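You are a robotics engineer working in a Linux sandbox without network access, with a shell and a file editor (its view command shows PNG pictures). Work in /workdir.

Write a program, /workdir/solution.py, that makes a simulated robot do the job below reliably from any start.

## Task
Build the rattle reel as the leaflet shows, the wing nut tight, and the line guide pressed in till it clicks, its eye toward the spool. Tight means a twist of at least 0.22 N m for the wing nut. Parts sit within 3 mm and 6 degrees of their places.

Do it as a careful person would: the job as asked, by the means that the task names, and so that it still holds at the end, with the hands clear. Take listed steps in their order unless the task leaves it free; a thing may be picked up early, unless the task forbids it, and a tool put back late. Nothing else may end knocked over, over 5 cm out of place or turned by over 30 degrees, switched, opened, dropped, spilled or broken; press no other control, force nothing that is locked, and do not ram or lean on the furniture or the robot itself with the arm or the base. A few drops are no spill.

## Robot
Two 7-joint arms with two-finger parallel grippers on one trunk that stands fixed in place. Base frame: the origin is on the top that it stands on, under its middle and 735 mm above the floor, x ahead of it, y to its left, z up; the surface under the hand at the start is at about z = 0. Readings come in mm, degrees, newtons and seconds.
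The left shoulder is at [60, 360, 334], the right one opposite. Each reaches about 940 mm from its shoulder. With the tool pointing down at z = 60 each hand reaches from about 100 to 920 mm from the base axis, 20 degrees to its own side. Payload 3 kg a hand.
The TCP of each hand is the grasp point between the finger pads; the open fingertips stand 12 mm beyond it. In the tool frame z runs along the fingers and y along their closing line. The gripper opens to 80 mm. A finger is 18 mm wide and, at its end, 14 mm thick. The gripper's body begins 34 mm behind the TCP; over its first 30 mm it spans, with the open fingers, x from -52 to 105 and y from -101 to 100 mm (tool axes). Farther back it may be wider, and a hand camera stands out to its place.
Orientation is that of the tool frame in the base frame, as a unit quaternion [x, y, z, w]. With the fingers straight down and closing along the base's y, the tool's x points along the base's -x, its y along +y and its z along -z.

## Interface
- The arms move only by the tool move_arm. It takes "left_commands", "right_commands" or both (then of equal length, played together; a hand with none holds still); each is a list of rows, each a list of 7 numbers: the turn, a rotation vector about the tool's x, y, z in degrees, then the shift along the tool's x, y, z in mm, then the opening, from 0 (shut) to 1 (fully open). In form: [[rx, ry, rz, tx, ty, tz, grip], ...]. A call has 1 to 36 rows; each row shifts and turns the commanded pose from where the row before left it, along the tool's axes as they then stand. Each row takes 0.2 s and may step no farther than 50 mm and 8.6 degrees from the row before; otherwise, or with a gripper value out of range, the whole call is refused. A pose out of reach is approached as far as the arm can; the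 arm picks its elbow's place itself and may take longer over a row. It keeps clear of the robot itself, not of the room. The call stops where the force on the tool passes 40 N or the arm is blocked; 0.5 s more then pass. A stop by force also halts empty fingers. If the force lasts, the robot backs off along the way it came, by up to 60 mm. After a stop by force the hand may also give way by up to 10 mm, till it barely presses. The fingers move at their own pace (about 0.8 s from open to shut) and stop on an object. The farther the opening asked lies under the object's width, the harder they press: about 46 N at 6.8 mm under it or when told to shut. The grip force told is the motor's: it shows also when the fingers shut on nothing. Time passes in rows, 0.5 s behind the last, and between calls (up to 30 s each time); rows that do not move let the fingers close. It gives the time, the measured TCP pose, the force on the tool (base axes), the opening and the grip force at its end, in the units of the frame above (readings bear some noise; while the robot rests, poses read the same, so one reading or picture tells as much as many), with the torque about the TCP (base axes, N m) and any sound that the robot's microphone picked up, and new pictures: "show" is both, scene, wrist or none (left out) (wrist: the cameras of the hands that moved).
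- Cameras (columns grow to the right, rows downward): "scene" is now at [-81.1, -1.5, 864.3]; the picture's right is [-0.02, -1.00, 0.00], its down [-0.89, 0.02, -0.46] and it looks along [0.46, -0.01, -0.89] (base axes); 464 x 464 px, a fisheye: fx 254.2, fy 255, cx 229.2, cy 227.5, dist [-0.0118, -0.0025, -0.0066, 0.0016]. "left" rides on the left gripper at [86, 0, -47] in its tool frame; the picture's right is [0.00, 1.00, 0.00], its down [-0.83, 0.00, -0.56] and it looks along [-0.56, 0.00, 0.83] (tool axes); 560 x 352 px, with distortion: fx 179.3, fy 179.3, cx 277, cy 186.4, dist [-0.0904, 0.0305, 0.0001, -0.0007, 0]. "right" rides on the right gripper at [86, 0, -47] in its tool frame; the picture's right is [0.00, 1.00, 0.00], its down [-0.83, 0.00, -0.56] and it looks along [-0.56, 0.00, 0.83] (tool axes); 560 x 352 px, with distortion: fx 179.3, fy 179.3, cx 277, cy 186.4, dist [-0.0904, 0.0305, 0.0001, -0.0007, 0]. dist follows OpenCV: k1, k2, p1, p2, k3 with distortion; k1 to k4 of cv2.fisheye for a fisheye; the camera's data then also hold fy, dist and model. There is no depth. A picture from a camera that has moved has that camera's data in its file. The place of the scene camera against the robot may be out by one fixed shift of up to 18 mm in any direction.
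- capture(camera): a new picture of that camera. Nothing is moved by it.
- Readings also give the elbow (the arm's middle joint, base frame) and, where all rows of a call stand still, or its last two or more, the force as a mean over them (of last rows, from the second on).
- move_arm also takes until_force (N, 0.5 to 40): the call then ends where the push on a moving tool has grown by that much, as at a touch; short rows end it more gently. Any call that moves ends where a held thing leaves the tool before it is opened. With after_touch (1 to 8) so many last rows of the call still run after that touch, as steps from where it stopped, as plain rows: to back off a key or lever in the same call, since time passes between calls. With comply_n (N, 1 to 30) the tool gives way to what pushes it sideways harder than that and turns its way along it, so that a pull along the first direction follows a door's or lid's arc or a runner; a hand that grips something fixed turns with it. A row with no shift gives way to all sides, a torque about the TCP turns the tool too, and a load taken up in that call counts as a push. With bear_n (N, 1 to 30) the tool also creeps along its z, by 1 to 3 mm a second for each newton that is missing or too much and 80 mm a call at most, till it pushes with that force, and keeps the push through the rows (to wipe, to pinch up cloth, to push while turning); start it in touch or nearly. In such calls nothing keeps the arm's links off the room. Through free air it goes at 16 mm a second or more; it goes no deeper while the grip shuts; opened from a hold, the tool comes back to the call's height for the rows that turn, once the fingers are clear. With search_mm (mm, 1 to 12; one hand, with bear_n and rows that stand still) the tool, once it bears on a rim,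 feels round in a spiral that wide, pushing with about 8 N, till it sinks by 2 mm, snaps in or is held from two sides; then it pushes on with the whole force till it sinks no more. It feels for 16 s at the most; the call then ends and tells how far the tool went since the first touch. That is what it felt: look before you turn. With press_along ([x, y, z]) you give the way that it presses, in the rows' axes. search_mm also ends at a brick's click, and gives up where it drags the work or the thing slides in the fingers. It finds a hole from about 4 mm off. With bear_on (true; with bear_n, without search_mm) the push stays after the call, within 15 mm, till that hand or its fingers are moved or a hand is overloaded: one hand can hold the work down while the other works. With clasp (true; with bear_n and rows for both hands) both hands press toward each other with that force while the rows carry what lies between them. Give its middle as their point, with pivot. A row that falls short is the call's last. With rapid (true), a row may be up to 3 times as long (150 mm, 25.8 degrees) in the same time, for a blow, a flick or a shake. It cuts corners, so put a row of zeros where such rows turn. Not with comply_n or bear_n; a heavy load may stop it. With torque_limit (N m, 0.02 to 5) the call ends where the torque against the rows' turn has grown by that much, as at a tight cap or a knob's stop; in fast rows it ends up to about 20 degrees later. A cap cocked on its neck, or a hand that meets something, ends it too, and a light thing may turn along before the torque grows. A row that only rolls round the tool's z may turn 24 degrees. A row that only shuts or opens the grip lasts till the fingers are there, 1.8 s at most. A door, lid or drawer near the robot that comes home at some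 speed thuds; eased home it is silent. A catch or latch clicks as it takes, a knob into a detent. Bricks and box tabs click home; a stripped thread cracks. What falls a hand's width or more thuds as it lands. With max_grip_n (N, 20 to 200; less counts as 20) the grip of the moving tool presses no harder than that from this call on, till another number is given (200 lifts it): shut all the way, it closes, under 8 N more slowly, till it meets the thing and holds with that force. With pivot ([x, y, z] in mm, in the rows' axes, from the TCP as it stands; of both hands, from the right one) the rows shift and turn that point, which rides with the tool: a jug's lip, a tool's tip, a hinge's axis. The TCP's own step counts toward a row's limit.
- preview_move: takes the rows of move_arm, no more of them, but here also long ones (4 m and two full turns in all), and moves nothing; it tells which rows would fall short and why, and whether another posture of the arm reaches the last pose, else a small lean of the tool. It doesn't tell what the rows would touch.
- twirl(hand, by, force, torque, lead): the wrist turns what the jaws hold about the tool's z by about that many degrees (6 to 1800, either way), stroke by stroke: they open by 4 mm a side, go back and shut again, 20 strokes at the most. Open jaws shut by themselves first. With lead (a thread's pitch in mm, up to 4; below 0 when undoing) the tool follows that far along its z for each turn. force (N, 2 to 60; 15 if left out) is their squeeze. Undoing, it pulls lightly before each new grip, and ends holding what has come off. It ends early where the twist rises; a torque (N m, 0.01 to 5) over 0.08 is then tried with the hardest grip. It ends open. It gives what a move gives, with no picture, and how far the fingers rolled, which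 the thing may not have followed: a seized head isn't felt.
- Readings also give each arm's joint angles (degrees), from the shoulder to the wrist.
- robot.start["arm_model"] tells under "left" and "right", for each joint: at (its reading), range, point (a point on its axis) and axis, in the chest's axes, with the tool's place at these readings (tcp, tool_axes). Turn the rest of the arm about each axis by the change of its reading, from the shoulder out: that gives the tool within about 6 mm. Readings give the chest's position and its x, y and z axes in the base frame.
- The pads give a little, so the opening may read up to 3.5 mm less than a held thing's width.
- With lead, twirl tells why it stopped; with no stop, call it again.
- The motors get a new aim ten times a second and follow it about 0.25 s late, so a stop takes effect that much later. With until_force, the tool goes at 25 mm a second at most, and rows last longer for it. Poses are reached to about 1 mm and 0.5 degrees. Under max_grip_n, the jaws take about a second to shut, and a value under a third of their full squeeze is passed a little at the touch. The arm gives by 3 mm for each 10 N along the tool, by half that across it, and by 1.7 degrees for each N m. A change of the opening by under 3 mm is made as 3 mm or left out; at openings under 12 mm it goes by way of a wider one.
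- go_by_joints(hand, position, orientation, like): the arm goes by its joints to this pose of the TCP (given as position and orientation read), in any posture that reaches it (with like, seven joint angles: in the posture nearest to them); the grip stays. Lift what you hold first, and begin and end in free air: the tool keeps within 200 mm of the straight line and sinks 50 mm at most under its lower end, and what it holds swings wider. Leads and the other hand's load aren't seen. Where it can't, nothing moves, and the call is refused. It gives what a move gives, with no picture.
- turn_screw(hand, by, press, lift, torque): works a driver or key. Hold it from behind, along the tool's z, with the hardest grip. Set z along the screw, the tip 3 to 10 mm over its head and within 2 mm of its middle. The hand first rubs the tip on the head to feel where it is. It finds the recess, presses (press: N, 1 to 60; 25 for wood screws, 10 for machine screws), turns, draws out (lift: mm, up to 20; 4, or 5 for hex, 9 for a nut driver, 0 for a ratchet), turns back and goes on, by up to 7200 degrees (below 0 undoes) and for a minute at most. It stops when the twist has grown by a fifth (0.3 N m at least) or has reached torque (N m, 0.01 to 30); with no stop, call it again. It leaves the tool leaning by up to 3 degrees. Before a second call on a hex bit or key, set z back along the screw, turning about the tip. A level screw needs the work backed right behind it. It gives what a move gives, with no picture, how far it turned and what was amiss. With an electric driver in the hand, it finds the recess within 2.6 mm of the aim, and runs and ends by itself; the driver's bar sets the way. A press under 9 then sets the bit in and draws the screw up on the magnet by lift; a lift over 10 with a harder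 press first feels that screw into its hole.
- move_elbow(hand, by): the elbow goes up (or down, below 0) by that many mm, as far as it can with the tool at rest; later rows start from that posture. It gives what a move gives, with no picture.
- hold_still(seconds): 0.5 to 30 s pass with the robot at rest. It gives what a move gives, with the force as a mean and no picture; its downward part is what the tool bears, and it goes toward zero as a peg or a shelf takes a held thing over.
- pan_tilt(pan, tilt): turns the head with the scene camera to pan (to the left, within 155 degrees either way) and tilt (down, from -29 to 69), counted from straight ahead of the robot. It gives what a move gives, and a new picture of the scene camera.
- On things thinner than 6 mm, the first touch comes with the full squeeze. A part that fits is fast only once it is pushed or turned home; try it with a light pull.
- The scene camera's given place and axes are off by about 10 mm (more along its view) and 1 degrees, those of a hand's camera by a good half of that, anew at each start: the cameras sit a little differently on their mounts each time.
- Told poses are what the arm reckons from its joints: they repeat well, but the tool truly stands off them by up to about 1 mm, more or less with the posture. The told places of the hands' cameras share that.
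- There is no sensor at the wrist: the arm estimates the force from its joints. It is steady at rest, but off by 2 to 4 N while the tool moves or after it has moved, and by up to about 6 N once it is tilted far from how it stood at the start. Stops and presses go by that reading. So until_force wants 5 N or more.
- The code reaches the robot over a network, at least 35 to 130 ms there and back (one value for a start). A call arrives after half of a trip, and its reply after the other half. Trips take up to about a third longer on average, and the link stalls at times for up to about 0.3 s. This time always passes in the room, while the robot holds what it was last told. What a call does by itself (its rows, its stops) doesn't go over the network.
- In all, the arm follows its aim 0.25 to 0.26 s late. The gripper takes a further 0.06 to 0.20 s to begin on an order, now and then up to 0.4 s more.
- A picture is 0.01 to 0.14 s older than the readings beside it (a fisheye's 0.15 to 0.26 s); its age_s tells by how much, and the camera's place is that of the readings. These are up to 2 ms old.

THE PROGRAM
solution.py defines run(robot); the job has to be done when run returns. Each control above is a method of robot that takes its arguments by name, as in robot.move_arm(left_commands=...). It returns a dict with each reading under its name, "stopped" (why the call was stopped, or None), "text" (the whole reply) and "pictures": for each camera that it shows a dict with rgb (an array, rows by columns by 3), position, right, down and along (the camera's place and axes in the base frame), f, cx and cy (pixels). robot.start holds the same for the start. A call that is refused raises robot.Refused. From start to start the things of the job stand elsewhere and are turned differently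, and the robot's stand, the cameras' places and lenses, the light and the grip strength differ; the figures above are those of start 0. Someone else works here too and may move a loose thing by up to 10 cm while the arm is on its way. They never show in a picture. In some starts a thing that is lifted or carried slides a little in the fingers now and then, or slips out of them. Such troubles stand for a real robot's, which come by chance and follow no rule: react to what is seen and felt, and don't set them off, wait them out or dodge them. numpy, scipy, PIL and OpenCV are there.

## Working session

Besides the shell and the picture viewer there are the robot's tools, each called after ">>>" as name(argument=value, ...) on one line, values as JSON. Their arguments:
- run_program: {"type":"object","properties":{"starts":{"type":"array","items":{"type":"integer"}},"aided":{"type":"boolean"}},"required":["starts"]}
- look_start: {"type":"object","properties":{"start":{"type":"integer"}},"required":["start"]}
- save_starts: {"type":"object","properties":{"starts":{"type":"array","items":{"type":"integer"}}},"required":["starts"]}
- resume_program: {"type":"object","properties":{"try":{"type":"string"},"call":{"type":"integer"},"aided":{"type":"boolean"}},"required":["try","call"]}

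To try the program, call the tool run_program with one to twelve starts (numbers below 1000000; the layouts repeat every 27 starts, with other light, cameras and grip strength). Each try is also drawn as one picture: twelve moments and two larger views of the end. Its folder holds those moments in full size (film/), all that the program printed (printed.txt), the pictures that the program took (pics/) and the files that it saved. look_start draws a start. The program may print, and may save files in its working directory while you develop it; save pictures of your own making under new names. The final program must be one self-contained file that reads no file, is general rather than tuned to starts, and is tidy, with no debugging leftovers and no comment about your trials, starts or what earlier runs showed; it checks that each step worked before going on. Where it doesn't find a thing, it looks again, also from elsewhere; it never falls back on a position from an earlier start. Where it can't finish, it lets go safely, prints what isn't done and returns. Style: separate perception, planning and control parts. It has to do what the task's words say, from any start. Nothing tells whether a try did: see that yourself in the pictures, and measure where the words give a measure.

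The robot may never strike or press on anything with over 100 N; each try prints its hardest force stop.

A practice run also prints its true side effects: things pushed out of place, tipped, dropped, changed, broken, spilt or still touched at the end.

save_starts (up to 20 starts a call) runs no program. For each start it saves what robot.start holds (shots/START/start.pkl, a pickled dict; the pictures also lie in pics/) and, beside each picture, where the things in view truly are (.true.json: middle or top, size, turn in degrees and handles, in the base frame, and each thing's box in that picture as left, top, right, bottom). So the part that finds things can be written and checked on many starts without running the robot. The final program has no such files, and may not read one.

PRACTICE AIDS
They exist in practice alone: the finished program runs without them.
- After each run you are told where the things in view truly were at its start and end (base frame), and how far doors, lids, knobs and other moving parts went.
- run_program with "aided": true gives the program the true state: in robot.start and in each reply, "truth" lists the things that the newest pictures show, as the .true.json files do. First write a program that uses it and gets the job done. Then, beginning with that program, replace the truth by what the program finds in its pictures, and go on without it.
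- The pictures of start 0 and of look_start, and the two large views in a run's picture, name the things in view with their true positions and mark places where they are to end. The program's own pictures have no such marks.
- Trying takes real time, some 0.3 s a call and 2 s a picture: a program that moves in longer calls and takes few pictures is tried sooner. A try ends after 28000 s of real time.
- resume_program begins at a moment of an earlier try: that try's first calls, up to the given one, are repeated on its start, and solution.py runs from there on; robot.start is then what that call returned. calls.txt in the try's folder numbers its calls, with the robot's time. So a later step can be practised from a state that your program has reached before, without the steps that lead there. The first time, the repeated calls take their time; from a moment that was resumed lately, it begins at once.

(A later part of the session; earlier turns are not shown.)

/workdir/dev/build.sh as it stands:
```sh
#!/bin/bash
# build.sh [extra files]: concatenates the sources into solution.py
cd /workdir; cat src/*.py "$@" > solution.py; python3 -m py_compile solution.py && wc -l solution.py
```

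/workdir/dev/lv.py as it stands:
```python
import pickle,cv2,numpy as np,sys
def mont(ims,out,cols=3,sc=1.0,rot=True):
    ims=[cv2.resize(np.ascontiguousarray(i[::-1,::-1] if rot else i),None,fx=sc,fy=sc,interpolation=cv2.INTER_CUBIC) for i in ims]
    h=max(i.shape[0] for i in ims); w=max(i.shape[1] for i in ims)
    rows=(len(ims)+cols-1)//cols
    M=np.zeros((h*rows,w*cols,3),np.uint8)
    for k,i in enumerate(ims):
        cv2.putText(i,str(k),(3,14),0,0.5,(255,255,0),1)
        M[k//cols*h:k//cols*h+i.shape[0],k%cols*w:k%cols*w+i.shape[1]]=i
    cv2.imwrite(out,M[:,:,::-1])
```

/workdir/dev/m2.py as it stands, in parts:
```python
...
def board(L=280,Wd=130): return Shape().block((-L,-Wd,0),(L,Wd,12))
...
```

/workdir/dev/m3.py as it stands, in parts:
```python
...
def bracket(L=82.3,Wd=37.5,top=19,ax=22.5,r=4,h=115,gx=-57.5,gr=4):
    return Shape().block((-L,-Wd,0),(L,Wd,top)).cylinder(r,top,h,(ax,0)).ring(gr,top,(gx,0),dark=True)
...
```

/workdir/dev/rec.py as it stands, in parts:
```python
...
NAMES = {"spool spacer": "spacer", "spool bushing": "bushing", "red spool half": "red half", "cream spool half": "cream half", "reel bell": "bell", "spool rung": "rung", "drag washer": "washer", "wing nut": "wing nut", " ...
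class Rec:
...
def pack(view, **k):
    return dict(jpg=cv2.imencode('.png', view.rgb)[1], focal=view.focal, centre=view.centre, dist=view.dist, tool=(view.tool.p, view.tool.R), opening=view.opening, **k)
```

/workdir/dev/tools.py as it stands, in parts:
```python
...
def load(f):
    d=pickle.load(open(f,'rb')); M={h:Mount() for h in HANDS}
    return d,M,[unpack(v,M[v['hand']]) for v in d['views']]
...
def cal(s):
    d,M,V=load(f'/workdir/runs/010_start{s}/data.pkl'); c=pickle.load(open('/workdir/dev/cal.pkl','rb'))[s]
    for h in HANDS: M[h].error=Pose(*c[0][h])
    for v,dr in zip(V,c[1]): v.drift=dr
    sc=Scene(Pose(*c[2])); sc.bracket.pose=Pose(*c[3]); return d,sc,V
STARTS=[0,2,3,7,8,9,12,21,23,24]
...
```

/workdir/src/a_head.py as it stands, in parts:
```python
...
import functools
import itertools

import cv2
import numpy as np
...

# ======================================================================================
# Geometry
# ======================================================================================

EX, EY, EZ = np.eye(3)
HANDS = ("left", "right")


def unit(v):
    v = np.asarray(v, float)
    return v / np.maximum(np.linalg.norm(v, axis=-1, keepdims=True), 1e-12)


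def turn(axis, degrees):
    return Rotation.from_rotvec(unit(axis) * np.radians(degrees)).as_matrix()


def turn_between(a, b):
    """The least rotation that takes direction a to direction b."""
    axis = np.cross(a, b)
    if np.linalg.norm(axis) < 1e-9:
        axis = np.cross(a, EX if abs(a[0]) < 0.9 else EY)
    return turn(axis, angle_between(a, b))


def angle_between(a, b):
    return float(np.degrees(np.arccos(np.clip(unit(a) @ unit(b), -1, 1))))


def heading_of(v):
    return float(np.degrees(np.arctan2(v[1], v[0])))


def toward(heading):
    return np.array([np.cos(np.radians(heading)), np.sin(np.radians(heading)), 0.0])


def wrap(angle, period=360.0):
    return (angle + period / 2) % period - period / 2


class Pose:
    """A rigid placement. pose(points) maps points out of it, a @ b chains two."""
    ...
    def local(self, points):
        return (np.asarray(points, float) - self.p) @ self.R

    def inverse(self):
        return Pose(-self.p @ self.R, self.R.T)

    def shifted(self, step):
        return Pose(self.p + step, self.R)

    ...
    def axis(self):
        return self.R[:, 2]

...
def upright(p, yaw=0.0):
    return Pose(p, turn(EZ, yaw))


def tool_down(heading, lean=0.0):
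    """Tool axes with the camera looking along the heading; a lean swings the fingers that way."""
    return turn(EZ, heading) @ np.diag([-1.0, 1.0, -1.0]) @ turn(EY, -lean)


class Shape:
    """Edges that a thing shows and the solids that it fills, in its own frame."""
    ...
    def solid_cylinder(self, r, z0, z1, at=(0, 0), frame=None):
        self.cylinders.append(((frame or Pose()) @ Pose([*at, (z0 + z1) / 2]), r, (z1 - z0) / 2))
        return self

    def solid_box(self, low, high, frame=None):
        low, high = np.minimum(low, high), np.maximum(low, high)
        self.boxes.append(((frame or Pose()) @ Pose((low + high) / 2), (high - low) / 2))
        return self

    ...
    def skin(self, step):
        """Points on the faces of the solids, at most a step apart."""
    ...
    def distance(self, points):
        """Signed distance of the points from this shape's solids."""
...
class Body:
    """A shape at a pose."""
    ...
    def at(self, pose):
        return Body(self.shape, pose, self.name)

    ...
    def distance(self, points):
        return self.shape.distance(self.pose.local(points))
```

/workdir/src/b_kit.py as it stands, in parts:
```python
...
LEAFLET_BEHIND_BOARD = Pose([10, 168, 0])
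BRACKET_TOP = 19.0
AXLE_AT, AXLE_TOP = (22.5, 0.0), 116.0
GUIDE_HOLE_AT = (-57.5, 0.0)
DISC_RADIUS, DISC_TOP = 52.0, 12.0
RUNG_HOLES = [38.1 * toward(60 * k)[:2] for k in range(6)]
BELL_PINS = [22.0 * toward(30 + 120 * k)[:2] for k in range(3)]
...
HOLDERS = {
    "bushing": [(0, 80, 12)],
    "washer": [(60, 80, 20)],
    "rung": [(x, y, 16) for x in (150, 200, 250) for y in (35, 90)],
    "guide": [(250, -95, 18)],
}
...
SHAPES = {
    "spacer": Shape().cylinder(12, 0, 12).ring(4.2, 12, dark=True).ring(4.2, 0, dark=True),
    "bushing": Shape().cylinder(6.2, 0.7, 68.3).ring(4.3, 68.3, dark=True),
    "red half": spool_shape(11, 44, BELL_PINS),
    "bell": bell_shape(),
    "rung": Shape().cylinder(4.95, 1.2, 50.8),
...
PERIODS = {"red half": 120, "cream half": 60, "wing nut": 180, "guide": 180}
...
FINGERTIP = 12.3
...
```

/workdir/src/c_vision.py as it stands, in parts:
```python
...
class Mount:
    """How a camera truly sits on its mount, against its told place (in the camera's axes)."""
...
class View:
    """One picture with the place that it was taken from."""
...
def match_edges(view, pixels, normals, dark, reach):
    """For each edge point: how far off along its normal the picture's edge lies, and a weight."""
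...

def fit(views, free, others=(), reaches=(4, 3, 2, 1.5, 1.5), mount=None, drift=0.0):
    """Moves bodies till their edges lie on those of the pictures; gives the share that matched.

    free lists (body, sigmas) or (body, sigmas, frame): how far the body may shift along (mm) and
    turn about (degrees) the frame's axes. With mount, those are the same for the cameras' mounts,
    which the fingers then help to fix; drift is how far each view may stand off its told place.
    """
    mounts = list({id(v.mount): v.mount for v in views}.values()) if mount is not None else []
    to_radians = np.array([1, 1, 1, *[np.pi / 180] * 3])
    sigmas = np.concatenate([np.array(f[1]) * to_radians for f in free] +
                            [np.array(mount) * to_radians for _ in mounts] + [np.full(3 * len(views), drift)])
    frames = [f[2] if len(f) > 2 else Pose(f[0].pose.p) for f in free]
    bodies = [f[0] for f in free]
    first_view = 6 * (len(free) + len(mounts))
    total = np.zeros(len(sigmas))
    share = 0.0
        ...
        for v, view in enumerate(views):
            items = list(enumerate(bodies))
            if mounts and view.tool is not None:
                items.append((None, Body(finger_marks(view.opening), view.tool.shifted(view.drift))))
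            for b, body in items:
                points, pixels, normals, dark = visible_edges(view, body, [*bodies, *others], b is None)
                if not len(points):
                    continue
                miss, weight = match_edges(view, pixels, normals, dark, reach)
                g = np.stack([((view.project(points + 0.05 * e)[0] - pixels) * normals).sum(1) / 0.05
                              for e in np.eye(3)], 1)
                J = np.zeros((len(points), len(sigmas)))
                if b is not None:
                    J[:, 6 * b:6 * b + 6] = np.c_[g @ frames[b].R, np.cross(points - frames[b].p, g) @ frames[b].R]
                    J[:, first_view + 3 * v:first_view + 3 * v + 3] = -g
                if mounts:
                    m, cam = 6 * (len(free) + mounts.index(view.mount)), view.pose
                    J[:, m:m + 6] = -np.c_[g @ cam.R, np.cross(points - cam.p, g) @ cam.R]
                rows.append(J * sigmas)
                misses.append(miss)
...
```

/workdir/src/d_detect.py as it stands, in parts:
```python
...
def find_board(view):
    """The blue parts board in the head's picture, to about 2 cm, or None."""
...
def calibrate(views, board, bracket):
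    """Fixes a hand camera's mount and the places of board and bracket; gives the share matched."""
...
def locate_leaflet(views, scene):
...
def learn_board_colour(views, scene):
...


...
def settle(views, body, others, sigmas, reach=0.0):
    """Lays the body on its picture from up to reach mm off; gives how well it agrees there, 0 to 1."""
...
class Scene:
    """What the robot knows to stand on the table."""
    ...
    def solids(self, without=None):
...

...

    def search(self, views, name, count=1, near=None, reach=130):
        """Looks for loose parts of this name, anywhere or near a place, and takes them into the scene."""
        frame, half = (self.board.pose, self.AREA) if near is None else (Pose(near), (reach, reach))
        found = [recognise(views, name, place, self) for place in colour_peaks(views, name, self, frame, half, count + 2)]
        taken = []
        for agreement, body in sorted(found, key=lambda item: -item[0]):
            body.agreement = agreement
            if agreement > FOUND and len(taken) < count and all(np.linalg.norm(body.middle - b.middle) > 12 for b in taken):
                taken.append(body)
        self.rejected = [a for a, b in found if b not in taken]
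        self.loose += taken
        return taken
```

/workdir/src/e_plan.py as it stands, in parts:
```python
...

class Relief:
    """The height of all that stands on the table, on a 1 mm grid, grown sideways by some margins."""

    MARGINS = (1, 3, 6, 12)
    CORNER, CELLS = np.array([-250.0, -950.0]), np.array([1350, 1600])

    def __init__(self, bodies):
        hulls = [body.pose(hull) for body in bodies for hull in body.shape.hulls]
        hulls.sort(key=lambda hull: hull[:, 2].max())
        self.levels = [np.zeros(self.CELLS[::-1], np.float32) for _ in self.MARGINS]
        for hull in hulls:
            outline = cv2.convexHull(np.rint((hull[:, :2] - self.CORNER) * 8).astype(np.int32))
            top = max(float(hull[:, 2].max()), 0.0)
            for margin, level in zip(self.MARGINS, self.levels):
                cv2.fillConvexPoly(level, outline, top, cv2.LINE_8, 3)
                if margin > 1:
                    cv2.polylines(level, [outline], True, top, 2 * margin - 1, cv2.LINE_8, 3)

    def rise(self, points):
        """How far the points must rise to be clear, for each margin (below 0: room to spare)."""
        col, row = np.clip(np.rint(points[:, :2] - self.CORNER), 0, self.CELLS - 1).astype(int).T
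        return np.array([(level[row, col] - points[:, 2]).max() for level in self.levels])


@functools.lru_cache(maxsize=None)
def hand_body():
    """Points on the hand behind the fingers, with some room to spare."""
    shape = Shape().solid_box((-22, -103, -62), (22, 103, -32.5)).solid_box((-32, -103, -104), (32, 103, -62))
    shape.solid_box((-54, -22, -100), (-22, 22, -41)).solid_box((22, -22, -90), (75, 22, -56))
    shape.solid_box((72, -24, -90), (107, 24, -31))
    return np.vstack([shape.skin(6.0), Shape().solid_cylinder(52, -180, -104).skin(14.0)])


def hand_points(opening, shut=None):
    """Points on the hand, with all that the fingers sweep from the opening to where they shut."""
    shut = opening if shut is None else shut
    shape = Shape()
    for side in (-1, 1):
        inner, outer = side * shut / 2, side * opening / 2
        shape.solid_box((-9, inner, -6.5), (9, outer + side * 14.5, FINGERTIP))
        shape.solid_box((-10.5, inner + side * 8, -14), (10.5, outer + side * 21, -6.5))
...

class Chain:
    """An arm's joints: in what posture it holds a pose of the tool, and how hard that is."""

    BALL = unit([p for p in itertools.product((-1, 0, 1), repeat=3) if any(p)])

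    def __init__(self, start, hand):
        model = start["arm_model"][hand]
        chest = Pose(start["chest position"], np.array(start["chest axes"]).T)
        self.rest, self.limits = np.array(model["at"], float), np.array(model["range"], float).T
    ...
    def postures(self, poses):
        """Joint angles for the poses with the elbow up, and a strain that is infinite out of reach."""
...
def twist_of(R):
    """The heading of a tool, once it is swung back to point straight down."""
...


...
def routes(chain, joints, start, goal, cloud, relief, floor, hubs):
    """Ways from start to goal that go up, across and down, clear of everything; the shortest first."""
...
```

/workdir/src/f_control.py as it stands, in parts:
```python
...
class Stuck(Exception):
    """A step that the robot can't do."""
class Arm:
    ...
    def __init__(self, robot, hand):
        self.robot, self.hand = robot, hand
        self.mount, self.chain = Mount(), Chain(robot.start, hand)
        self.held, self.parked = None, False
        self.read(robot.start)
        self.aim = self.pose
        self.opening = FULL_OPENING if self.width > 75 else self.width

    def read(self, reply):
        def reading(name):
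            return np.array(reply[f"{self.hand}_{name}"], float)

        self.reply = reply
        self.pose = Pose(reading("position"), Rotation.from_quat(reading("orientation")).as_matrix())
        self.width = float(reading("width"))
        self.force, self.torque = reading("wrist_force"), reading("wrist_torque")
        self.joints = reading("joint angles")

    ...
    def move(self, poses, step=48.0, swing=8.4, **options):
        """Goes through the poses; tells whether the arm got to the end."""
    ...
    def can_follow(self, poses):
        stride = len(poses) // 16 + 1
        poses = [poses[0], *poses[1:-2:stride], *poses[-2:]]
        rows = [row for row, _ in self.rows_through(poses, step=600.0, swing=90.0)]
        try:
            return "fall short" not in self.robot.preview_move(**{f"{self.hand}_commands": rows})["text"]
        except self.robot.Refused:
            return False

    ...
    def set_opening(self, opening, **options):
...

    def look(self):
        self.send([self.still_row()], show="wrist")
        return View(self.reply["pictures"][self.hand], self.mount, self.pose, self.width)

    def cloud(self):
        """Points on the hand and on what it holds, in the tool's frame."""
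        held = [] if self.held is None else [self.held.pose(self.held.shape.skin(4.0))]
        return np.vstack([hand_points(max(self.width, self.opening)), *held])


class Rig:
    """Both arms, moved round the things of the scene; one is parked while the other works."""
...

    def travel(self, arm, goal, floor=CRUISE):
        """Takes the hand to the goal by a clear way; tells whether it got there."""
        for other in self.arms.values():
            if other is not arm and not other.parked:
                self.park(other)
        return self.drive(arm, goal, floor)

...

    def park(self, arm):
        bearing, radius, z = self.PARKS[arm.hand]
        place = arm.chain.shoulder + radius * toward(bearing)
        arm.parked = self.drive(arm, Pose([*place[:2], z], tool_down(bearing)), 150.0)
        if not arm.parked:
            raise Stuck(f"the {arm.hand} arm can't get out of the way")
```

```bash
cd /workdir; python3 - <<'E'
import re
p='src/e_plan.py'; s=open(p).read()
a=s.index('class Relief:'); b=s.index('class Chain:')
s=s[:a]+'''class Relief:
    """The height of all that stands on the table, on a 1 mm grid, grown sideways by some margins."""

    MARGINS = (1, 3, 6, 12)
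    CORNER, CELLS = np.array([-250.0, -950.0]), np.array([1350, 1600])

    def __init__(self, bodies):
        hulls = [body.pose(hull) for body in bodies for hull in body.shape.hulls]
        hulls.sort(key=lambda hull: hull[:, 2].max())
        levels = [np.zeros(self.CELLS[::-1], np.float32) for _ in self.MARGINS]
        for hull in hulls:
            outline = cv2.convexHull(np.rint((hull[:, :2] - self.CORNER) * 8).astype(np.int32))
            top = max(float(hull[:, 2].max()), 0.0)
            for margin, level in zip(self.MARGINS, levels):
                cv2.fillConvexPoly(level, outline, top, cv2.LINE_8, 3)
                if margin > 1:
                    cv2.polylines(level, [outline], True, top, 2 * margin - 1, cv2.LINE_8, 3)
        self.levels = np.array(levels).reshape(len(levels), -1)

    def rise(self, points):
        """How far the points must rise to be clear, for each margin (below 0: room to spare)."""
        col, row = (np.clip(points[:, k] - self.CORNER[k] + 0.5, 0, self.CELLS[k] - 1).astype(int) for k in (0, 1))
        return (self.levels.take(row * self.CELLS[0] + col, 1) - points[:, 2]).max(1)


@functools.lru_cache(maxsize=None)
def palm_points():
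    """Points on the hand behind the fingers, with some room to spare."""
    shape = Shape().solid_box((-22, -103, -62), (22, 103, -32)).solid_box((-32, -103, -104), (32, 103, -62))
    shape.solid_box((-56, -19, -90), (-22, 19, -43.5))
    shape.solid_box((-35, -12, -8), (35, 12, 8), Pose([55, 0, -80.5], turn(EY, -21)))
    shape.solid_box((-16, -17, -16), (16, 17, 17), Pose([92.4, 0, -67], turn(EY, -34)))
    points = np.vstack([shape.skin(6.0), Shape().solid_cylinder(52, -180, -104).skin(14.0)])
    return points[shape.distance(points + 2 * EZ) > -1.5]


@functools.lru_cache(maxsize=64)
def finger_points(opening, shut):
    """Points on all that the fingers sweep from the opening to where they shut."""
    shape = Shape()
    for side in (-1, 1):
        inner, outer = side * shut / 2, side * opening / 2
        shape.solid_box((-9, inner, -6.5), (9, outer + side * 14.5, FINGERTIP))
        shape.solid_box((-10.5, inner + side * 8, -14), (10.5, outer + side * 21, -6.5))
        shape.solid_box((-10.5, inner + side * 12, -34), (10.5, outer + side * 26.5, -14))
    return shape.skin(3.0)


'''+s[b:]
s+='''

# ======================================================================================
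# Planning: grips
# ======================================================================================

class Hold(NamedTuple):
    """Where a part is pinched."""

    width: float            # between the pads
    height: float           # of the pinch on the part's axis
    depth: float            # of the pinch along the fingers, from the TCP
    period: int = 15        # of the headings that it can be pinched from
    first: int = 0          # heading of the tool in the part's frame
    cost: float = 0.0


HOLDS = {
    "spacer": [Hold(24, 7, 7)],
    "bushing": [Hold(12.5, 60, 4)],
    "red half": [Hold(22, 38.3, 6, 60, 30)],
    "bell": [Hold(14, 10.5, 7)],
    "rung": [Hold(9.9, 45, 6)],
    "cream half": [Hold(26, 19, 6.5)],
    "washer": [Hold(26, 1.5, 7.5)],
    "wing nut": [Hold(17.8, 5.5, 8, 180), Hold(41, 14.1, 6, 180, 90, 1.0)],
    "guide": [Hold(12.6, 33, 5, 180)],
}
AZIMUTHS = np.arange(0, 360, 15)
LEANS = (0, 10, -10, 20, -20, 31, -31, 43, -43, 54, -54, 66, -66, 80, -80, 90, -90)
ROOM_TO_TAKE, ROOM_TO_LEAVE = 15.0, 8.0


class Grip(NamedTuple):
    """The tool in the frame of the part that it holds."""

    hold: Hold
    lean: float
    pose: Pose
    cost: float


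@functools.lru_cache(maxsize=None)
def grip_table(name):
    """Rows of grips that differ only in their azimuth; None where the hand would meet the part."""
    shape, table = SHAPES[name], []
    for hold, lean, side, shallow in itertools.product(HOLDS[name], LEANS, (0, 2.5, -2.5, 4.5, -4.5), (0, 2)):
        cost = hold.cost + abs(lean) / 25 + (side / 4) ** 2 + 0.3 * shallow
        hand = np.vstack([finger_points(hold.width + ROOM_TO_TAKE, hold.width + 4.4), palm_points()])
        row, clear = [], {}
        for azimuth in AZIMUTHS:
            R = tool_down(azimuth, lean)
            pose = Pose(hold.height * EZ - R @ [side, 0, hold.depth + shallow], R)
            alike = azimuth % PERIODS.get(name, 15) if hold.period > 15 else 0
            usable = (azimuth - hold.first) % hold.period == 0
            if usable and alike not in clear:
                clear[alike] = shape.distance(pose(hand)).min() > 1.9
            row.append(Grip(hold, lean, pose, cost) if usable and clear[alike] else None)
        if any(row):
            table.append(row)
    return table


class Goal(NamedTuple):
    """Where a part is to go."""

    seat: Pose
    period: int = 15        # the turn about its axis that makes no difference
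    fall: float = 0.0       # how far above the seat it may be let go
    fall_cost: float = 0.1  # for each mm
    leans: tuple = (-90, 90)
    holds: int = 9


class Transfer(NamedTuple):
    """One way to take a part to its goal; seat is the goal as the part will be turned there."""

    hand: str
    grip: Grip
    seat: Pose
    fall: float
    index: tuple


def room_cost(relief, tool, fingers, fall=0.0, fall_cost=0.0):
    """What it costs to have the hand so near to things, and how far it is best raised for that."""
    if tool.axis[2] > -0.52:
        return np.inf, 0.0
    rise = np.maximum(relief.rise(tool(fingers))[:3, None] + 0.9, relief.rise(tool(palm_points()))[1:] + 0.5).clip(0)
    cost = np.where(rise <= fall, np.add.outer([1.5, 0.3, 0.0], [1.0, 0.25, 0.0]) + fall_cost * rise, np.inf)
    return cost.min(), rise.ravel()[cost.argmin()]


class Choices:
    """All ways to take a part to a goal, ranked by room and by the arms' ease."""

    def __init__(self, part, goal, scene, arms):
        self.goal, self.arms = goal, arms
        self.table = [row for row in grip_table(part.name) for grip in [next(filter(None, row))]
                      if goal.leans[0] <= grip.lean <= goal.leans[1] and HOLDS[part.name].index(grip.hold) < goal.holds]
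        relief = Relief(scene.solids(without=part))
        room = np.full((2, len(self.table), len(AZIMUTHS)), np.inf)
        self.falls = np.zeros(room.shape[1:])
        for k, row in enumerate(self.table):
            grips = [(a, grip) for a, grip in enumerate(row) if grip]
            for a, grip in grips:
                if abs(part.pose.axis @ part.pose.R @ grip.pose.R[:, 1]) < 0.3 and \\
                        abs((part.pose.R @ grip.pose.R)[2, 1]) < 0.22 + 0.2 * (part.pose.tilt < 45):
                    fingers = finger_points(grip.hold.width + ROOM_TO_TAKE, grip.hold.width)
                    room[0, k, a] = grip.cost + room_cost(relief, part.pose @ grip.pose, fingers)[0]
            for a, grip in grips if np.isfinite(room[0, k]).any() else []:
                fingers = finger_points(grip.hold.width + ROOM_TO_LEAVE, grip.hold.width)
                room[1, k, a], self.falls[k, a] = room_cost(relief, goal.seat @ grip.pose, fingers, goal.fall, goal.fall_cost)
        self.costs = np.array([[room[end] + self.strains(arms[hand], frame, room[end])
                                for end, frame in enumerate((part.pose, goal.seat))] for hand in HANDS])

    def strains(self, arm, frame, room):
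        cells = {}
        for k, a in np.argwhere(np.isfinite(room)):
            cells.setdefault((self.table[k][a].lean, a), []).append(k)
        strains = np.zeros(room.shape)
        if cells:
            joints, strain = arm.chain.postures([frame @ self.table[ks[0]][a].pose for (_, a), ks in cells.items()])
            for ((_, a), ks), value in zip(cells.items(), 2 * strain + np.abs(joints[:, 6] - arm.joints[6]) / 500):
                strains[ks, a] = value
        return strains

    def best(self):
        spins = AZIMUTHS - AZIMUTHS[:, None]
        waking = np.array([0.6 * self.arms[hand].parked for hand in HANDS])
        total = self.costs[:, 0, :, :, None] + self.costs[:, 1, :, None, :] + waking[:, None, None, None]
        total[:, :, spins % self.goal.period != 0] = np.inf
        if not total.size or total.min() > 14:
            return None
        h, k, a, b = index = np.unravel_index(total.argmin(), total.shape)
        self.cost = total.min()
        return Transfer(HANDS[h], self.table[k][a], self.goal.seat @ Pose(R=turn(EZ, spins[a, b])), self.falls[k, b], index)

    def reject(self, transfer, end):
        """Marks the pick (end 0) or the placing (end 1) of this transfer, and those like it, as too hard."""
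        h, _, *azimuths = transfer.index
        leans = np.array([next(filter(None, row)).lean for row in self.table]) - transfer.grip.lean
        gaps = np.hypot(leans[:, None] / 20, wrap(AZIMUTHS - AZIMUTHS[azimuths[end]]) / 45)
        self.costs[h, end] += np.where(gaps == 0, np.inf, 2.5 * np.exp(-gaps ** 2 / 2))
'''
s=s.replace("abs(part.pose.axis @ part.pose.R @ grip.pose.R[:, 1]) < 0.3 and \\\n                        ","")
open(p,'w').write(s)
p='src/a_head.py'; s=open(p).read()
s=s.replace("import itertools\n","import itertools\nfrom typing import NamedTuple\n"); open(p,'w').write(s)
p='src/f_control.py'; s=open(p).read()
s=s.replace("return np.vstack([hand_points(max(self.width, self.opening)), *held])","opening = round(max(self.width, self.opening))\n        return np.vstack([palm_points(), finger_points(opening, opening), *held])"); open(p,'w').write(s)
E
cat > dev/t_plan.py <<'E'
from tools import *
import time
start=pickle.load(open(glob.glob('/workdir/shots/*/start.pkl')[0],'rb'))
class A: pass
arms={}
for h in HANDS:
    a=arms[h]=A(); a.chain=Chain(start,h); a.joints=np.array(start[h+'_joint angles']); a.parked=False
print(len(palm_points()),len(finger_points(30,15)))
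for s in ([int(a) for a in sys.argv[1:]] or STARTS):
    d,sc,V=cal(s); S=[v for v in V if v.meta['kind']=='survey']
    for h in HANDS: learn_board_colour([v for v in S if v.meta['hand']==h],sc)
    locate_leaflet(S,sc)
    sc.loose=[Body(SHAPES[n],sc.board.pose@Pose(p),n) for n,ps in HOLDERS.items() for p in ps]
    for n,c in (('red half',1),('cream half',1),('bell',3),('spacer',1),('wing nut',1)): sc.search(S,n,c)
    ax=sc.bracket.pose@Pose([*AXLE_AT,BRACKET_TOP]); red=ax@Pose([0,0,12])
    steps=[('spacer',Goal(ax,15,75,0.01)),('bushing',Goal(red)),('red half',Goal(red,120,16,0.03))]+[('bell',Goal(red@Pose([*p,12]),15,9,0.1)) for p in BELL_PINS]+[('rung',Goal(red@Pose([*p,4]))) for p in RUNG_HOLES]+[('cream half',Goal(ax@Pose([0,0,56]),60)),('washer',Goal(ax@Pose([0,0,81]),15,6,0.05)),('wing nut',Goal(ax@Pose([0,0,84]),15,leans=(0,0),holds=1)),('guide',Goal(sc.bracket.pose@Pose([*GUIDE_HOLE_AT,10]),180))]
    print('start',s)
    for n,g in steps:
        part=[b for b in sc.loose if b.name==n][0]; t=time.time(); C=Choices(part,g,sc,arms); T=C.best()
        if T is None: print('  ',n,'NONE',part.pose.p,part.pose.tilt)
        elif len(sys.argv)==2 or C.cost>3.5:
            pk=part.pose@T.grip.pose; pl=T.seat@T.grip.pose
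            print('  %-10s %.1fs cost %.1f %s lean %d pad %s fall %.0f hd %.0f -> %.0f tilt %.0f'%(n,time.time()-t,C.cost,T.hand,T.grip.lean,T.grip.pose.local([0,0,T.grip.hold.height])[::2],T.fall,twist_of(pk.R),twist_of(pl.R),part.pose.tilt),part.pose.p.round())
        sc.loose.remove(part); sc.built.append(part.at(T.seat if T else g.seat))
E
cd dev; python3 t_plan.py 0
```

```text
2516 1764
start 0
  spacer     1.0s cost 1.5 left lean -10 pad [-0.  9.] fall 50 hd -15 -> -15 tilt 0 [  92. -107.   13.]
  bushing    1.3s cost 1.5 left lean 0 pad [0. 4.] fall 0 hd -15 -> -30 tilt 0 [ 376. -111.   13.]
  red half   0.8s cost 3.2 left lean -31 pad [4.5 6. ] fall 11 hd 0 -> -15 tilt 10 [ 179. -248.   10.]
  bell       1.1s cost 1.9 right lean -20 pad [2.5 7. ] fall 0 hd -1 -> -15 tilt 0 [ 469. -466.    0.]
  bell       0.6s cost 1.9 right lean -20 pad [2.5 7. ] fall 0 hd 1 -> 105 tilt 0 [ 635. -277.   -0.]
  bell       0.5s cost 3.3 right lean -20 pad [2.5 9. ] fall 1 hd -93 -> -120 tilt 0 [ 479. -337.   13.]
  rung       1.3s cost 0.0 left lean 0 pad [0. 6.] fall 0 hd -15 -> -30 tilt 0 [ 451. -249.   17.]
  rung       1.1s cost 0.0 left lean 0 pad [0. 6.] fall 0 hd -15 -> -15 tilt 0 [ 489. -210.   17.]
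  rung       1.1s cost 0.1 left lean 0 pad [0. 6.] fall 0 hd -15 -> -60 tilt 0 [ 486. -284.   17.]
  rung       1.0s cost 0.0 left lean 0 pad [0. 6.] fall 0 hd -15 -> -30 tilt 0 [ 525. -245.   17.]
  rung       1.1s cost 0.6 left lean 10 pad [-0.  6.] fall 0 hd -45 -> -30 tilt 0 [ 522. -319.   17.]
  rung       1.1s cost 0.9 left lean -10 pad [0. 6.] fall 0 hd 150 -> -75 tilt 0 [ 560. -281.   17.]
  cream half 0.4s cost 0.6 left lean 0 pad [0.  8.5] fall 0 hd -15 -> -15 tilt 0 [237.  25.  13.]
  washer     1.0s cost 0.7 left lean 0 pad [0.  7.5] fall 3 hd -120 -> -30 tilt 0 [ 419. -154.   21.]
  wing nut   0.6s cost 1.6 right lean 0 pad [0. 8.] fall 0 hd -55 -> 135 tilt 4 [ 497. -428.    1.]
  guide      0.4s cost 2.6 right lean 0 pad [-2.5  5. ] fall 0 hd -45 -> -45 tilt 0 [ 430. -412.   19.]
```

```bash
cd /workdir; python3 - <<'E'
p='src/c_vision.py'; s=open(p).read()
s=s.replace("def fit(views, free, others=(), reaches=(4, 3, 2, 1.5, 1.5), mount=None, drift=0.0):","def fit(views, free, others=(), reaches=(4, 3, 2, 1.5, 1.5), mount=None, drift=0.0, focus=None):")
s=s.replace("""    which the fingers then help to fix; drift is how far each view may stand off its told place.
""","""    which the fingers then help to fix; drift is how far each view may stand off its told place.
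    Edges near the focus count most.
""")
s=s.replace("""                miss, weight = match_edges(view, pixels, normals, dark, reach)
                g =""","""                miss, weight = match_edges(view, pixels, normals, dark, reach)
                if focus is not None:
                    weight = weight / (1 + (np.linalg.norm(points - focus, axis=1) / 70) ** 2)
                g =""")
open(p,'w').write(s)

p='src/f_control.py'; s=open(p).read()
s=s.replace("""        self.held, self.parked = None, False
""","""        self.held, self.parked = None, False
        self.offset = np.zeros(3)
""")
s=s.replace("""        self.pose = Pose(reading("position"), Rotation.from_quat(reading("orientation")).as_matrix())
""","""        self.pose = Pose(reading("position") + self.offset, Rotation.from_quat(reading("orientation")).as_matrix())
""")
s=s.replace("""        return View(self.reply["pictures"][self.hand], self.mount, self.pose, self.width)
""","""        view = View(self.reply["pictures"][self.hand], self.mount, self.pose.shifted(-self.offset), self.width)
        view.drift = self.offset.copy()
        return view

    def correct(self, offset):
        \"\"\"Takes note of how far the tool truly stands off its told place.\"\"\"
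        self.pose, self.aim = self.pose.shifted(offset - self.offset), self.aim.shifted(offset - self.offset)
        self.offset = offset.copy()

    def load(self):
        return [] if self.held is None else [self.held.at(self.pose @ self.held.pose)]
""")
a=s.index("    def travel(self"); b=s.index("    def park(self")
s=s[:a]+'''    def travel(self, arm, goal, then=(), floor=CRUISE):
        """Takes the hand to the goal by a clear way, if it can then go on; tells whether it got there."""
        for other in self.arms.values():
            if other is not arm and not other.parked:
                self.park(other)
        return self.drive(arm, goal, then, floor)

    def ways(self, arm, start, joints, goal, cloud, floor=CRUISE):
        hubs = [self.scene.board.pose([x, 0, 0]) for x in (0, 200)] + [arm.chain.shoulder + 430 * EX]
        return routes(arm.chain, joints, start, goal, cloud, Relief(self.scene.solids()), floor, hubs)

    def drive(self, arm, goal, then, floor):
        for way in self.ways(arm, arm.aim, arm.joints, goal, arm.cloud(), floor):
            if arm.can_follow(way + list(then)):
                arm.parked = False
                return arm.move(way)
        return False

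    def can_carry(self, arm, pick, above, place):
        """Whether the arm, which stands over the pick, can go on from there to the place."""
        ways = self.ways(arm, pick, arm.joints, above, arm.cloud(), self.CRUISE + 50)
        return any(arm.can_follow([pick, *way, place]) for way in ways)

    def look(self, arm, focus):
        """A picture from the hand, whose place is put right by the board and the bracket in it."""
        view = arm.look()
        self.scene.register(view, focus, arm.load())
        arm.correct(view.drift)
        return view

'''+s[b:]
s=s.replace("arm.parked = self.drive(arm, Pose([*place[:2], z], tool_down(bearing)), 150.0)","arm.parked = self.drive(arm, Pose([*place[:2], z], tool_down(bearing)), (), 150.0)")
s=s.replace("poses = [poses[0], *poses[1:-2:stride], *poses[-2:]]","poses = poses[:2] + poses[2:-3:stride] + poses[2:][-3:]")
open(p,'w').write(s)

p='src/d_detect.py'; s=open(p).read()
s=s.replace('''    def search(self, views''','''    def register(self, view, focus, held):
        """Shifts the view till the fixed things, above all near the focus, lie on their pictures."""
        fixed = [(body, np.zeros(6)) for body in (self.board, self.bracket)]
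        fit([view], fixed, self.solids() + held, reaches=(3, 2, 1.5, 1.5), drift=0.5, focus=focus)

    def search(self, views''')
open(p,'w').write(s)
E
cat > src/g_job.py <<'E'


# ======================================================================================
# The job
# ======================================================================================

class Step(NamedTuple):
    """A part's seat on what carries it, and the heights over the seat at which it has to find its way in."""

    name: str
    carrier: str
    at: tuple
    rims: tuple
    options: dict = {}


STEPS = [
    Step("spacer", "bracket", (*AXLE_AT, 19), (97,), dict(fall=75, fall_cost=0.01)),
    Step("bushing", "bracket", (*AXLE_AT, 31), (85,)),
    Step("red half", "bracket", (*AXLE_AT, 31), (85, 69), dict(period=120, fall=16, fall_cost=0.03)),
    *(Step("bell", "red half", (*at, DISC_TOP), (29, 11), dict(fall=8)) for at in BELL_PINS),
    *(Step("rung", "red half", (*at, 4), (8,)) for at in RUNG_HOLES),
    Step("cream half", "bracket", (*AXLE_AT, 75), (41, 25, 12), dict(period=60)),
    Step("washer", "bracket", (*AXLE_AT, 100), (16,), dict(fall=6, fall_cost=0.05)),
    Step("wing nut", "bracket", (*AXLE_AT, 103), (13,), dict(leans=(0, 0), holds=1)),
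    Step("guide", "bracket", (*GUIDE_HOLE_AT, 10), (9,), dict(period=180)),
]
SCATTERED = {"red half": 1, "cream half": 1, "bell": 3, "spacer": 1, "wing nut": 1}

# Places of the hands over the board for a first look at everything: x, y, z, heading, lean.
LOOKOUTS = {
    "right": [(200, -70, 190, -20, -25), (230, -10, 170, 90, -10), (200, -50, 190, 190, -20)],
    "left": [(-90, -20, 190, 180, -25), (-40, -50, 170, -90, -10), (20, -10, 190, 0, -25), (-60, -20, 190, 80, -15)],
}


class Builder:
    def __init__(self, robot):
        self.robot = robot
        self.scene = Scene(find_board(View(robot.start["pictures"]["scene"], Mount())))
        self.rig = Rig(robot, self.scene)
        self.arms = self.rig.arms

    def survey(self):
        scene, views = self.scene, {}
        for arm in self.arms.values():
            arm.move([arm.aim.shifted(max(350 - arm.aim.p[2], 0) * EZ)])
        for hand in LOOKOUTS:
            arm, views[hand] = self.arms[hand], []
            for x, y, z, heading, lean in LOOKOUTS[hand]:
                if self.rig.travel(arm, scene.board.pose @ Pose([x, y, z], tool_down(heading, lean)), floor=150):
                    views[hand].append(arm.look())
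        calibrate(views["left"], scene.board, scene.bracket)
        board, bracket = scene.board.at(scene.board.pose), scene.bracket.at(scene.bracket.pose)
        calibrate(views["right"], board, bracket)
        offset = scene.bracket.pose.p - bracket.pose.p
        self.arms["right"].correct(offset)
        for view in views["right"]:
            view.drift = view.drift + offset
        for hand in HANDS:
            learn_board_colour(views[hand], scene)
        views = views["left"] + views["right"]
        scene.leaflet.pose = scene.board.pose @ LEAFLET_BEHIND_BOARD
        locate_leaflet(views, scene)
        scene.loose = [Body(SHAPES[name], scene.board.pose @ Pose(at), name) for name in HOLDERS for at in HOLDERS[name]]
        for name, count in SCATTERED.items():
            scene.search(views, name, count)

    def carrier(self, step):
        return next(body for body in self.scene.solids() if body.name == step.carrier and body not in self.scene.loose)

    def fetch(self, part, goal, rim):
        scene, rig = self.scene, self.rig
        choices = Choices(part, goal, scene, self.arms)
        while transfer := choices.best():
            arm, grip = self.arms[transfer.hand], transfer.grip
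            pick, place = part.pose @ grip.pose, transfer.seat @ grip.pose
            arm.opening = grip.hold.width + ROOM_TO_TAKE
            top = part.pose(part.shape.corners)[:, 2].max()
            if not rig.travel(arm, pick.shifted((max(top + 32, 82) - pick.p[2]) * EZ), [pick]):
                choices.reject(transfer, 0)
                continue
            if not rig.can_carry(arm, pick, place.shifted((rim + 10) * EZ), place.shifted(transfer.fall * EZ)):
                choices.reject(transfer, 1)
                continue
            view = rig.look(arm, part.middle)
            spin = 4 if part.name in PERIODS or part.pose.tilt > 45 else 0
            tip = 2 if 3 < part.pose.tilt < 45 else 0.3
            self.agreement = settle([view], part, scene.solids(part), (3, 3, 0.15 + tip / 2, tip, tip, spin), 4.0)
            pick = part.pose @ grip.pose
            arm.move([pick.shifted((top + 18 - pick.p[2]) * EZ)])
            if not arm.move([pick], step=4.0, until_force=8):
                raise Stuck("touched on the way down")
            pose = arm.pose.inverse() @ part.pose
            arm.set_opening(0)
            if abs(arm.width + 1.5 - grip.hold.width) > 3.5:
                raise Stuck("missed")
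            arm.held = part.at(pose.shifted(-pose(grip.hold.height * EZ)[1] * EY))
            scene.loose.remove(part)
            arm.move([arm.aim.shifted(26 * EZ)], step=5.0)
            return transfer
        raise Stuck(f"no way to take the {part.name}")

    def align(self, arm, step, transfer, seat):
        scene, carrier = self.scene, self.carrier(step)
        view = self.rig.look(arm, carrier.pose(seat.p) + step.rims[0] * EZ)
        held, = arm.load()
        if step.carrier == "red half":
            before = carrier.pose
            self.red_share = fit([view], [(carrier, (0.3, 0.3, 0.2, 0, 0, 3))], scene.solids() + [held])
            for body in scene.built[scene.built.index(carrier) + 1:]:
                body.pose = carrier.pose @ before.inverse() @ body.pose
        pinch = Pose(held.pose(transfer.grip.hold.height * EZ), held.pose.R @ transfer.grip.pose.R @ turn(EY, transfer.grip.lean))
        self.held_share = fit([view], [(held, (0.5, 0.3, 1.0, 0.5, 2, 2 * (step.name in PERIODS)), pinch)], scene.solids())
        arm.held.pose = arm.pose.inverse() @ held.pose
        return carrier.pose @ seat @ arm.held.pose.inverse()

    def lower(self, arm, place, rims, end):
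        heights = [arm.aim.p[2] - place.p[2]]
        while heights[-1] > end:
            near = min(abs(heights[-1] - 1 - rim) for rim in (*rims, 0)) < 4
            heights.append(max(heights[-1] - (1.5 if near else 4.5), end))
        return arm.move([place.shifted(height * EZ) for height in heights[1:]], until_force=8)

    def insert(self, arm, place, rims, end):
        arm.move([place.shifted((rims[0] + 4) * EZ)], step=4.0)
        for shift in [0 * EX] + [r * toward(a + 30 * k) for k, r in enumerate((1.0, 1.8)) for a in (0, 180, 60, 240, 120, 300)]:
            if shift.any():
                arm.move([Pose([*arm.aim.p[:2], arm.pose.p[2] + 3], place.R)], step=3.0)
                arm.move([Pose([*(place.p + shift)[:2], arm.aim.p[2]], place.R)])
            if self.lower(arm, place.shifted(shift), rims, end) or arm.pose.p[2] - place.p[2] < end + 2:
                return True
        return False

    def build(self, step):
        scene, carrier = self.scene, self.carrier(step)
        part = next(body for body in scene.loose if body.name == step.name)
        seat = carrier.pose @ Pose(step.at)
        if step.name == "cream half":
            seat = upright(seat.p, next(body for body in scene.built if body.name == "red half").pose.yaw)
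        transfer = self.fetch(part, Goal(seat, **step.options), step.rims[0])
        arm, seat = self.arms[transfer.hand], carrier.pose.inverse() @ transfer.seat
        above = (transfer.seat @ arm.held.pose.inverse()).shifted((step.rims[0] + 10) * EZ)
        if not self.rig.travel(arm, above):
            raise Stuck("can't carry")
        place = self.align(arm, step, transfer, seat)
        if step.name == "wing nut":
            self.screw(arm, place, step.rims[0])
        elif not self.insert(arm, place, step.rims, transfer.fall):
            raise Stuck("won't go in")
        arm.set_opening(transfer.grip.hold.width + ROOM_TO_LEAVE)
        arm.held, part = None, part.at(carrier.pose @ seat)
        scene.built.append(part)
        arm.move([arm.aim.shifted(12 * EZ)], step=4.0)
        arm.move([Pose([*arm.aim.p[:2], max(above.p[2], 150)], arm.aim.R)], step=20.0)
        self.verify(arm, part)

    def verify(self, arm, part):
        view = self.rig.look(arm, part.middle)
        self.seen = part.at(part.pose)
        self.agreement = settle([view], self.seen, self.scene.solids(part), (0.5, 0.5, 2, 1, 1, 3 * (part.name in PERIODS)))

    def screw(self, arm, place, rim):
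        raise Stuck("not yet")
E
cat > dev/x_dbg.py <<'E'


# ---- development driver
import traceback, base64, zlib
np.set_printoptions(precision=1, suppress=True, linewidth=170)
VIEWS = []; VERBOSE = True
def truth_near(robot, name, p):
    c = [t for t in (robot.truth or []) if NAMES.get(t['name']) == name]
    return min(c, key=lambda t: np.linalg.norm(np.array(t['centre']) - p)) if c else None
def hook(cls, name, after=None, before=None):
    f = getattr(cls, name)
    def g(self, *a, **k):
        b = before(self, *a, **k) if before else None
        r = f(self, *a, **k)
        if after: after(self, r, b, *a, **k)
        return r
    setattr(cls, name, g)
def _look(arm, v, b): VIEWS.append((v, pack(v, hand=arm.hand, n=arm.robot.n, truth=arm.robot.truth, held=None if arm.held is None else (arm.held.name, arm.held.pose.p, arm.held.pose.R))))
def _flush():
    for i, x in enumerate(VIEWS):
        if isinstance(x, tuple): x[1]['drift'] = x[0].drift; x[1]['mount'] = (x[0].mount.error.p, x[0].mount.error.R); x[1]['board_colour'] = x[0].mount.board_colour; VIEWS[i] = x[1]
hook(Arm, 'look', _look)
def _fetch(B, T, p0, part, goal, rim):
    arm = B.arms[T.hand]
    print(' take %s lean %d hd %.0f>%.0f fall %.0f agr %.2f moved' % (T.hand, T.grip.lean, twist_of(arm.pose.R), twist_of((T.seat @ T.grip.pose).R), T.fall, B.agreement), part.pose.p - p0, 'w %.1f off' % arm.width, arm.offset)
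hook(Builder, 'fetch', _fetch, lambda B, part, *a: part.pose.p)
def _align(B, place, h0, arm, step, T, seat):
    d = h0.inverse() @ arm.held.pose
    print(' held share %.2f d' % B.held_share, arm.held.pose(T.grip.hold.height * EZ) - h0(T.grip.hold.height * EZ), Rotation.from_matrix(arm.held.pose.R @ h0.R.T).as_rotvec(degrees=True), 'off', arm.offset, ('red %.2f yaw %.1f' % (B.red_share, B.carrier(step).pose.yaw) if step.carrier != 'bracket' else ''))
hook(Builder, 'align', _align, lambda B, arm, *a: arm.held.pose)
def _lower(B, ok, b, arm, place, rims, end):
    print('  lower', ok, arm.pose.p - place.p, 'F', arm.force)
hook(Builder, 'lower', _lower)
def _verify(B, r, b, arm, part):
    t = truth_near(B.robot, part.name, part.middle)
    print(' seen %.2f' % B.agreement, B.seen.pose.p - part.pose.p, 'seat', part.pose.p, 'true', t and (t['centre'], t.get('foot_top_z'), t['yaw'], t['tilt']))
hook(Builder, 'verify', _verify)
def state(B):
    P = lambda q: (q.p, q.R)
    return dict(fixed=[P(b.pose) for b in (B.scene.board, B.scene.bracket, B.scene.leaflet)], loose=[(b.name, P(b.pose)) for b in B.scene.loose], built=[(b.name, P(b.pose)) for b in B.scene.built],
                arms={h: (P(a.mount.error), a.mount.board_colour, a.offset, a.parked, a.opening) for h, a in B.arms.items()}, model={k: MODEL[k] for k in ('arm_model', 'chest position', 'chest axes')})
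def restore(robot, S):
    robot.start = {**robot.start, **S['model']}
    B = Builder.__new__(Builder); B.robot = robot; B.scene = sc = Scene(Pose(*S['fixed'][0])); sc.bracket.pose = Pose(*S['fixed'][1]); sc.leaflet.pose = Pose(*S['fixed'][2])
    sc.loose, sc.built = ([Body(SHAPES[n], Pose(*p), n) for n, p in S[k]] for k in ('loose', 'built'))
    B.rig = Rig(robot, sc); B.arms = B.rig.arms
    for h, (e, c, o, pk, op) in S['arms'].items():
        a = B.arms[h]; a.mount.error = Pose(*e); a.mount.board_colour = c; a.correct(o); a.parked = pk; a.opening = op
    return B
def run(robot):
    global MODEL
    robot = Rec(robot); states = {}; first = 0
    try:
        if 'RESUME' in globals():
            first, S = pickle.loads(zlib.decompress(base64.b64decode(RESUME))); B = restore(robot, S); MODEL = robot.start
        else:
            MODEL = robot.start; B = Builder(robot); B.survey()
        for k, step in list(enumerate(STEPS))[first:globals().get('LAST', 99)]:
            _flush(); states[k] = (robot.n, state(B))
            print(k, step.name, 'call', robot.n, 't %.0f' % robot.last['time'])
            B.build(step)
        states[k + 1] = (robot.n, state(B))
    except Exception:
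        print(traceback.format_exc()[-500:]); print(robot.last['text'][:500])
    _flush(); pickle.dump(dict(views=VIEWS, states=states), open('data.pkl', 'wb'))
E
dev/build.sh dev/rec.py dev/x_dbg.py
```

```text
1595 solution.py
```

>>> run_program(starts=[5], aided=true)

```text
start 5: the program ran to its end; ended at 213 s after 164 calls; force stops 0; side effects: none; picture: runs/012_start5/film.png
truly, at the start (base frame, mm): spool spacer middle [320.0, -19.0, 18.0], turned 29.0 degrees; spool bushing middle [377.0, -111.0, 47.0], turned -45.0 degrees; red spool half middle [144.0, -69.0, 34.0], turned -45.0 degrees; cream spool half middle [238.0, 26.0, 24.0], turned -45.0 degrees; reel bell middle [336.0, -397.0, 9.0], turned 113.0 degrees; reel bell middle [554.0, -369.0, 9.0], turned -18.0 degrees; reel bell middle [467.0, -452.0, 9.0], turned 113.0 degrees; spool rung middle [451.0, -249.0, 42.0], turned -45.0 degrees; spool rung middle [487.0, -284.0, 42.0], turned -45.0 degrees; spool rung middle [522.0, -320.0, 42.0], turned -45.0 degrees; spool rung middle [490.0, -210.0, 42.0], turned -45.0 degrees; spool rung middle [525.0, -245.0, 42.0], turned -45.0 degrees; spool rung middle [561.0, -281.0, 42.0], turned -45.0 degrees; drag washer middle [419.0, -153.0, 22.0], turned -45.0 degrees; wing nut middle [245.0, -256.0, 22.0], turned -33.0 degrees; line guide middle [430.0, -411.0, 49.0], turned -45.0 degrees
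truly, at the end (base frame, mm): spool bushing middle [303.0, -215.0, 78.0], turned -58.0 degrees; red spool half middle [303.0, -215.0, 65.0], turned -47.0 degrees; cream spool half middle [238.0, 26.0, 24.0], turned -45.0 degrees; reel bell middle [336.0, -397.0, 9.0], turned 113.0 degrees; reel bell middle [554.0, -369.0, 9.0], turned -18.0 degrees; spool rung middle [451.0, -249.0, 42.0], turned -45.0 degrees; spool rung middle [487.0, -284.0, 42.0], turned -45.0 degrees; spool rung middle [522.0, -320.0, 42.0], turned -45.0 degrees; spool rung middle [490.0, -210.0, 42.0], turned -45.0 degrees; spool rung middle [525.0, -245.0, 42.0], turned -45.0 degrees; spool rung middle [561.0, -281.0, 42.0], turned -45.0 degrees; drag washer middle [419.0, -153.0, 22.0], turned -45.0 degrees; wing nut middle [245.0, -256.0, 22.0], turned -33.0 degrees; line guide middle [430.0, -411.0, 49.0], turned -45.0 degrees; orange cloth middle [659.0, -479.0, 22.0], its own corners [[566.0, -492.0, 13.0], [646.0, -501.0, 1.0], [671.0, -584.0, 20.0], [679.0, -371.0, 1.0]], 25% lying open; reel parts board middle [320.0, -168.0, 18.0], turned -45.0 degrees
nd would fall short: row 12, 13, 14, 15 (row 12: joint 4 at its end (1 is at the shoulder); short by 12.0 mm and 4.0 degre
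  PREVIEW 151 right hand would fall short: row 10, 11, 12, 13 (row 10: joint 4 at its end (1 is at the shoulder); short by 8.0 mm and 1.0 degree
  PREVIEW 152 right hand would fall short: row 10, 11, 12, 13 (row 10: joint 4 at its end (1 is at the shoulder); short by 15.0 mm and 1.0 degre
  PREVIEW 155 right hand would fall short: row 8, 9, 10, 11 (row 8: joint 4 at its end (1 is at the shoulder); short by 33.0 mm and 10.0 degrees
  PREVIEW 156 right hand would fall short: row 9, 10, 11, 12 (row 9: joint 4 at its end (1 is at the shoulder); short by 26.0 mm and 17.0 degree
  PREVIEW 157 right hand would fall short: row 8, 9, 10, 11 (row 8: joint 4 at its end (1 is at the shoulder); short by 6.0 mm and 1.0 degrees; 
  PREVIEW 158 right hand would fall short: row 9, 10, 11 (row 9: joint 4 at its end (1 is at the shoulder); short by 81.0 mm and 16.0 degrees; n
  PREVIEW 161 right hand would fall short: row 8, 9, 10, 11 (row 8: joint 4 at its end (1 is at the shoulder); short by 7.0 mm and 2.0 degrees; 
  PREVIEW 162 right hand would fall short: row 8, 9, 10, 11, 12 (row 8: joint 4 at its end (1 is at the shoulder); short by 5.0 mm and 3.0 degre
  PREVIEW 163 right hand would fall short: row 9, 10, 11 (row 9: joint 4 at its end (1 is at the shoulder); short by 60.0 mm and 17.0 degrees; a
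  PREVIEW 164 right hand would fall short: row 9, 10, 11 (row 9: joint 4 at its end (1 is at the shoulder); short by 67.0 mm and 15.0 degrees; a
Traceback (most recent call last):
  File "solution.py", line 1591, in run
    B.build(step)
    ~~~~~~~^^^^^^
  File "solution.py", line 1484, in build
    transfer = self.fetch(part, Goal(seat, **step.options), step.rims[0])
  File "solution.py", line 1544, in g
    r = f(self, *a, **k)
  File "solution.py", line 1445, in fetch
    raise Stuck(f"no way to take the {part.name}")
<run_path>.Stuck: no way to take the bell

time: 212.4
left_position: [425.3, 262.0, 428.8]
left_orientation: [0.13, 0.991, 0.001, 0.002]
left_wrist_force: [-0.3, 0.4, -0.2]
left_wrist_torque: [-0.02, -0.04, 0.02]
left_width: 30.0
left_grasp_force: 0.0
left_joint angles: [65.4, -44.3, -37.7, 134.9, -25.6, 83.2, 24.5]
left_elbow: [33.0, 538.9, 605.9]
right_position: [561.3, -369.3, 83.0]
right_orientation: [0.118, 0.957, 0.033, -0.264]
right_wrist_force: [-0.9, 2.5, 0.2]
right_wrist_torque: [-0.1, -0.47, 0.15]
right_width: 29.0
right_gras
```

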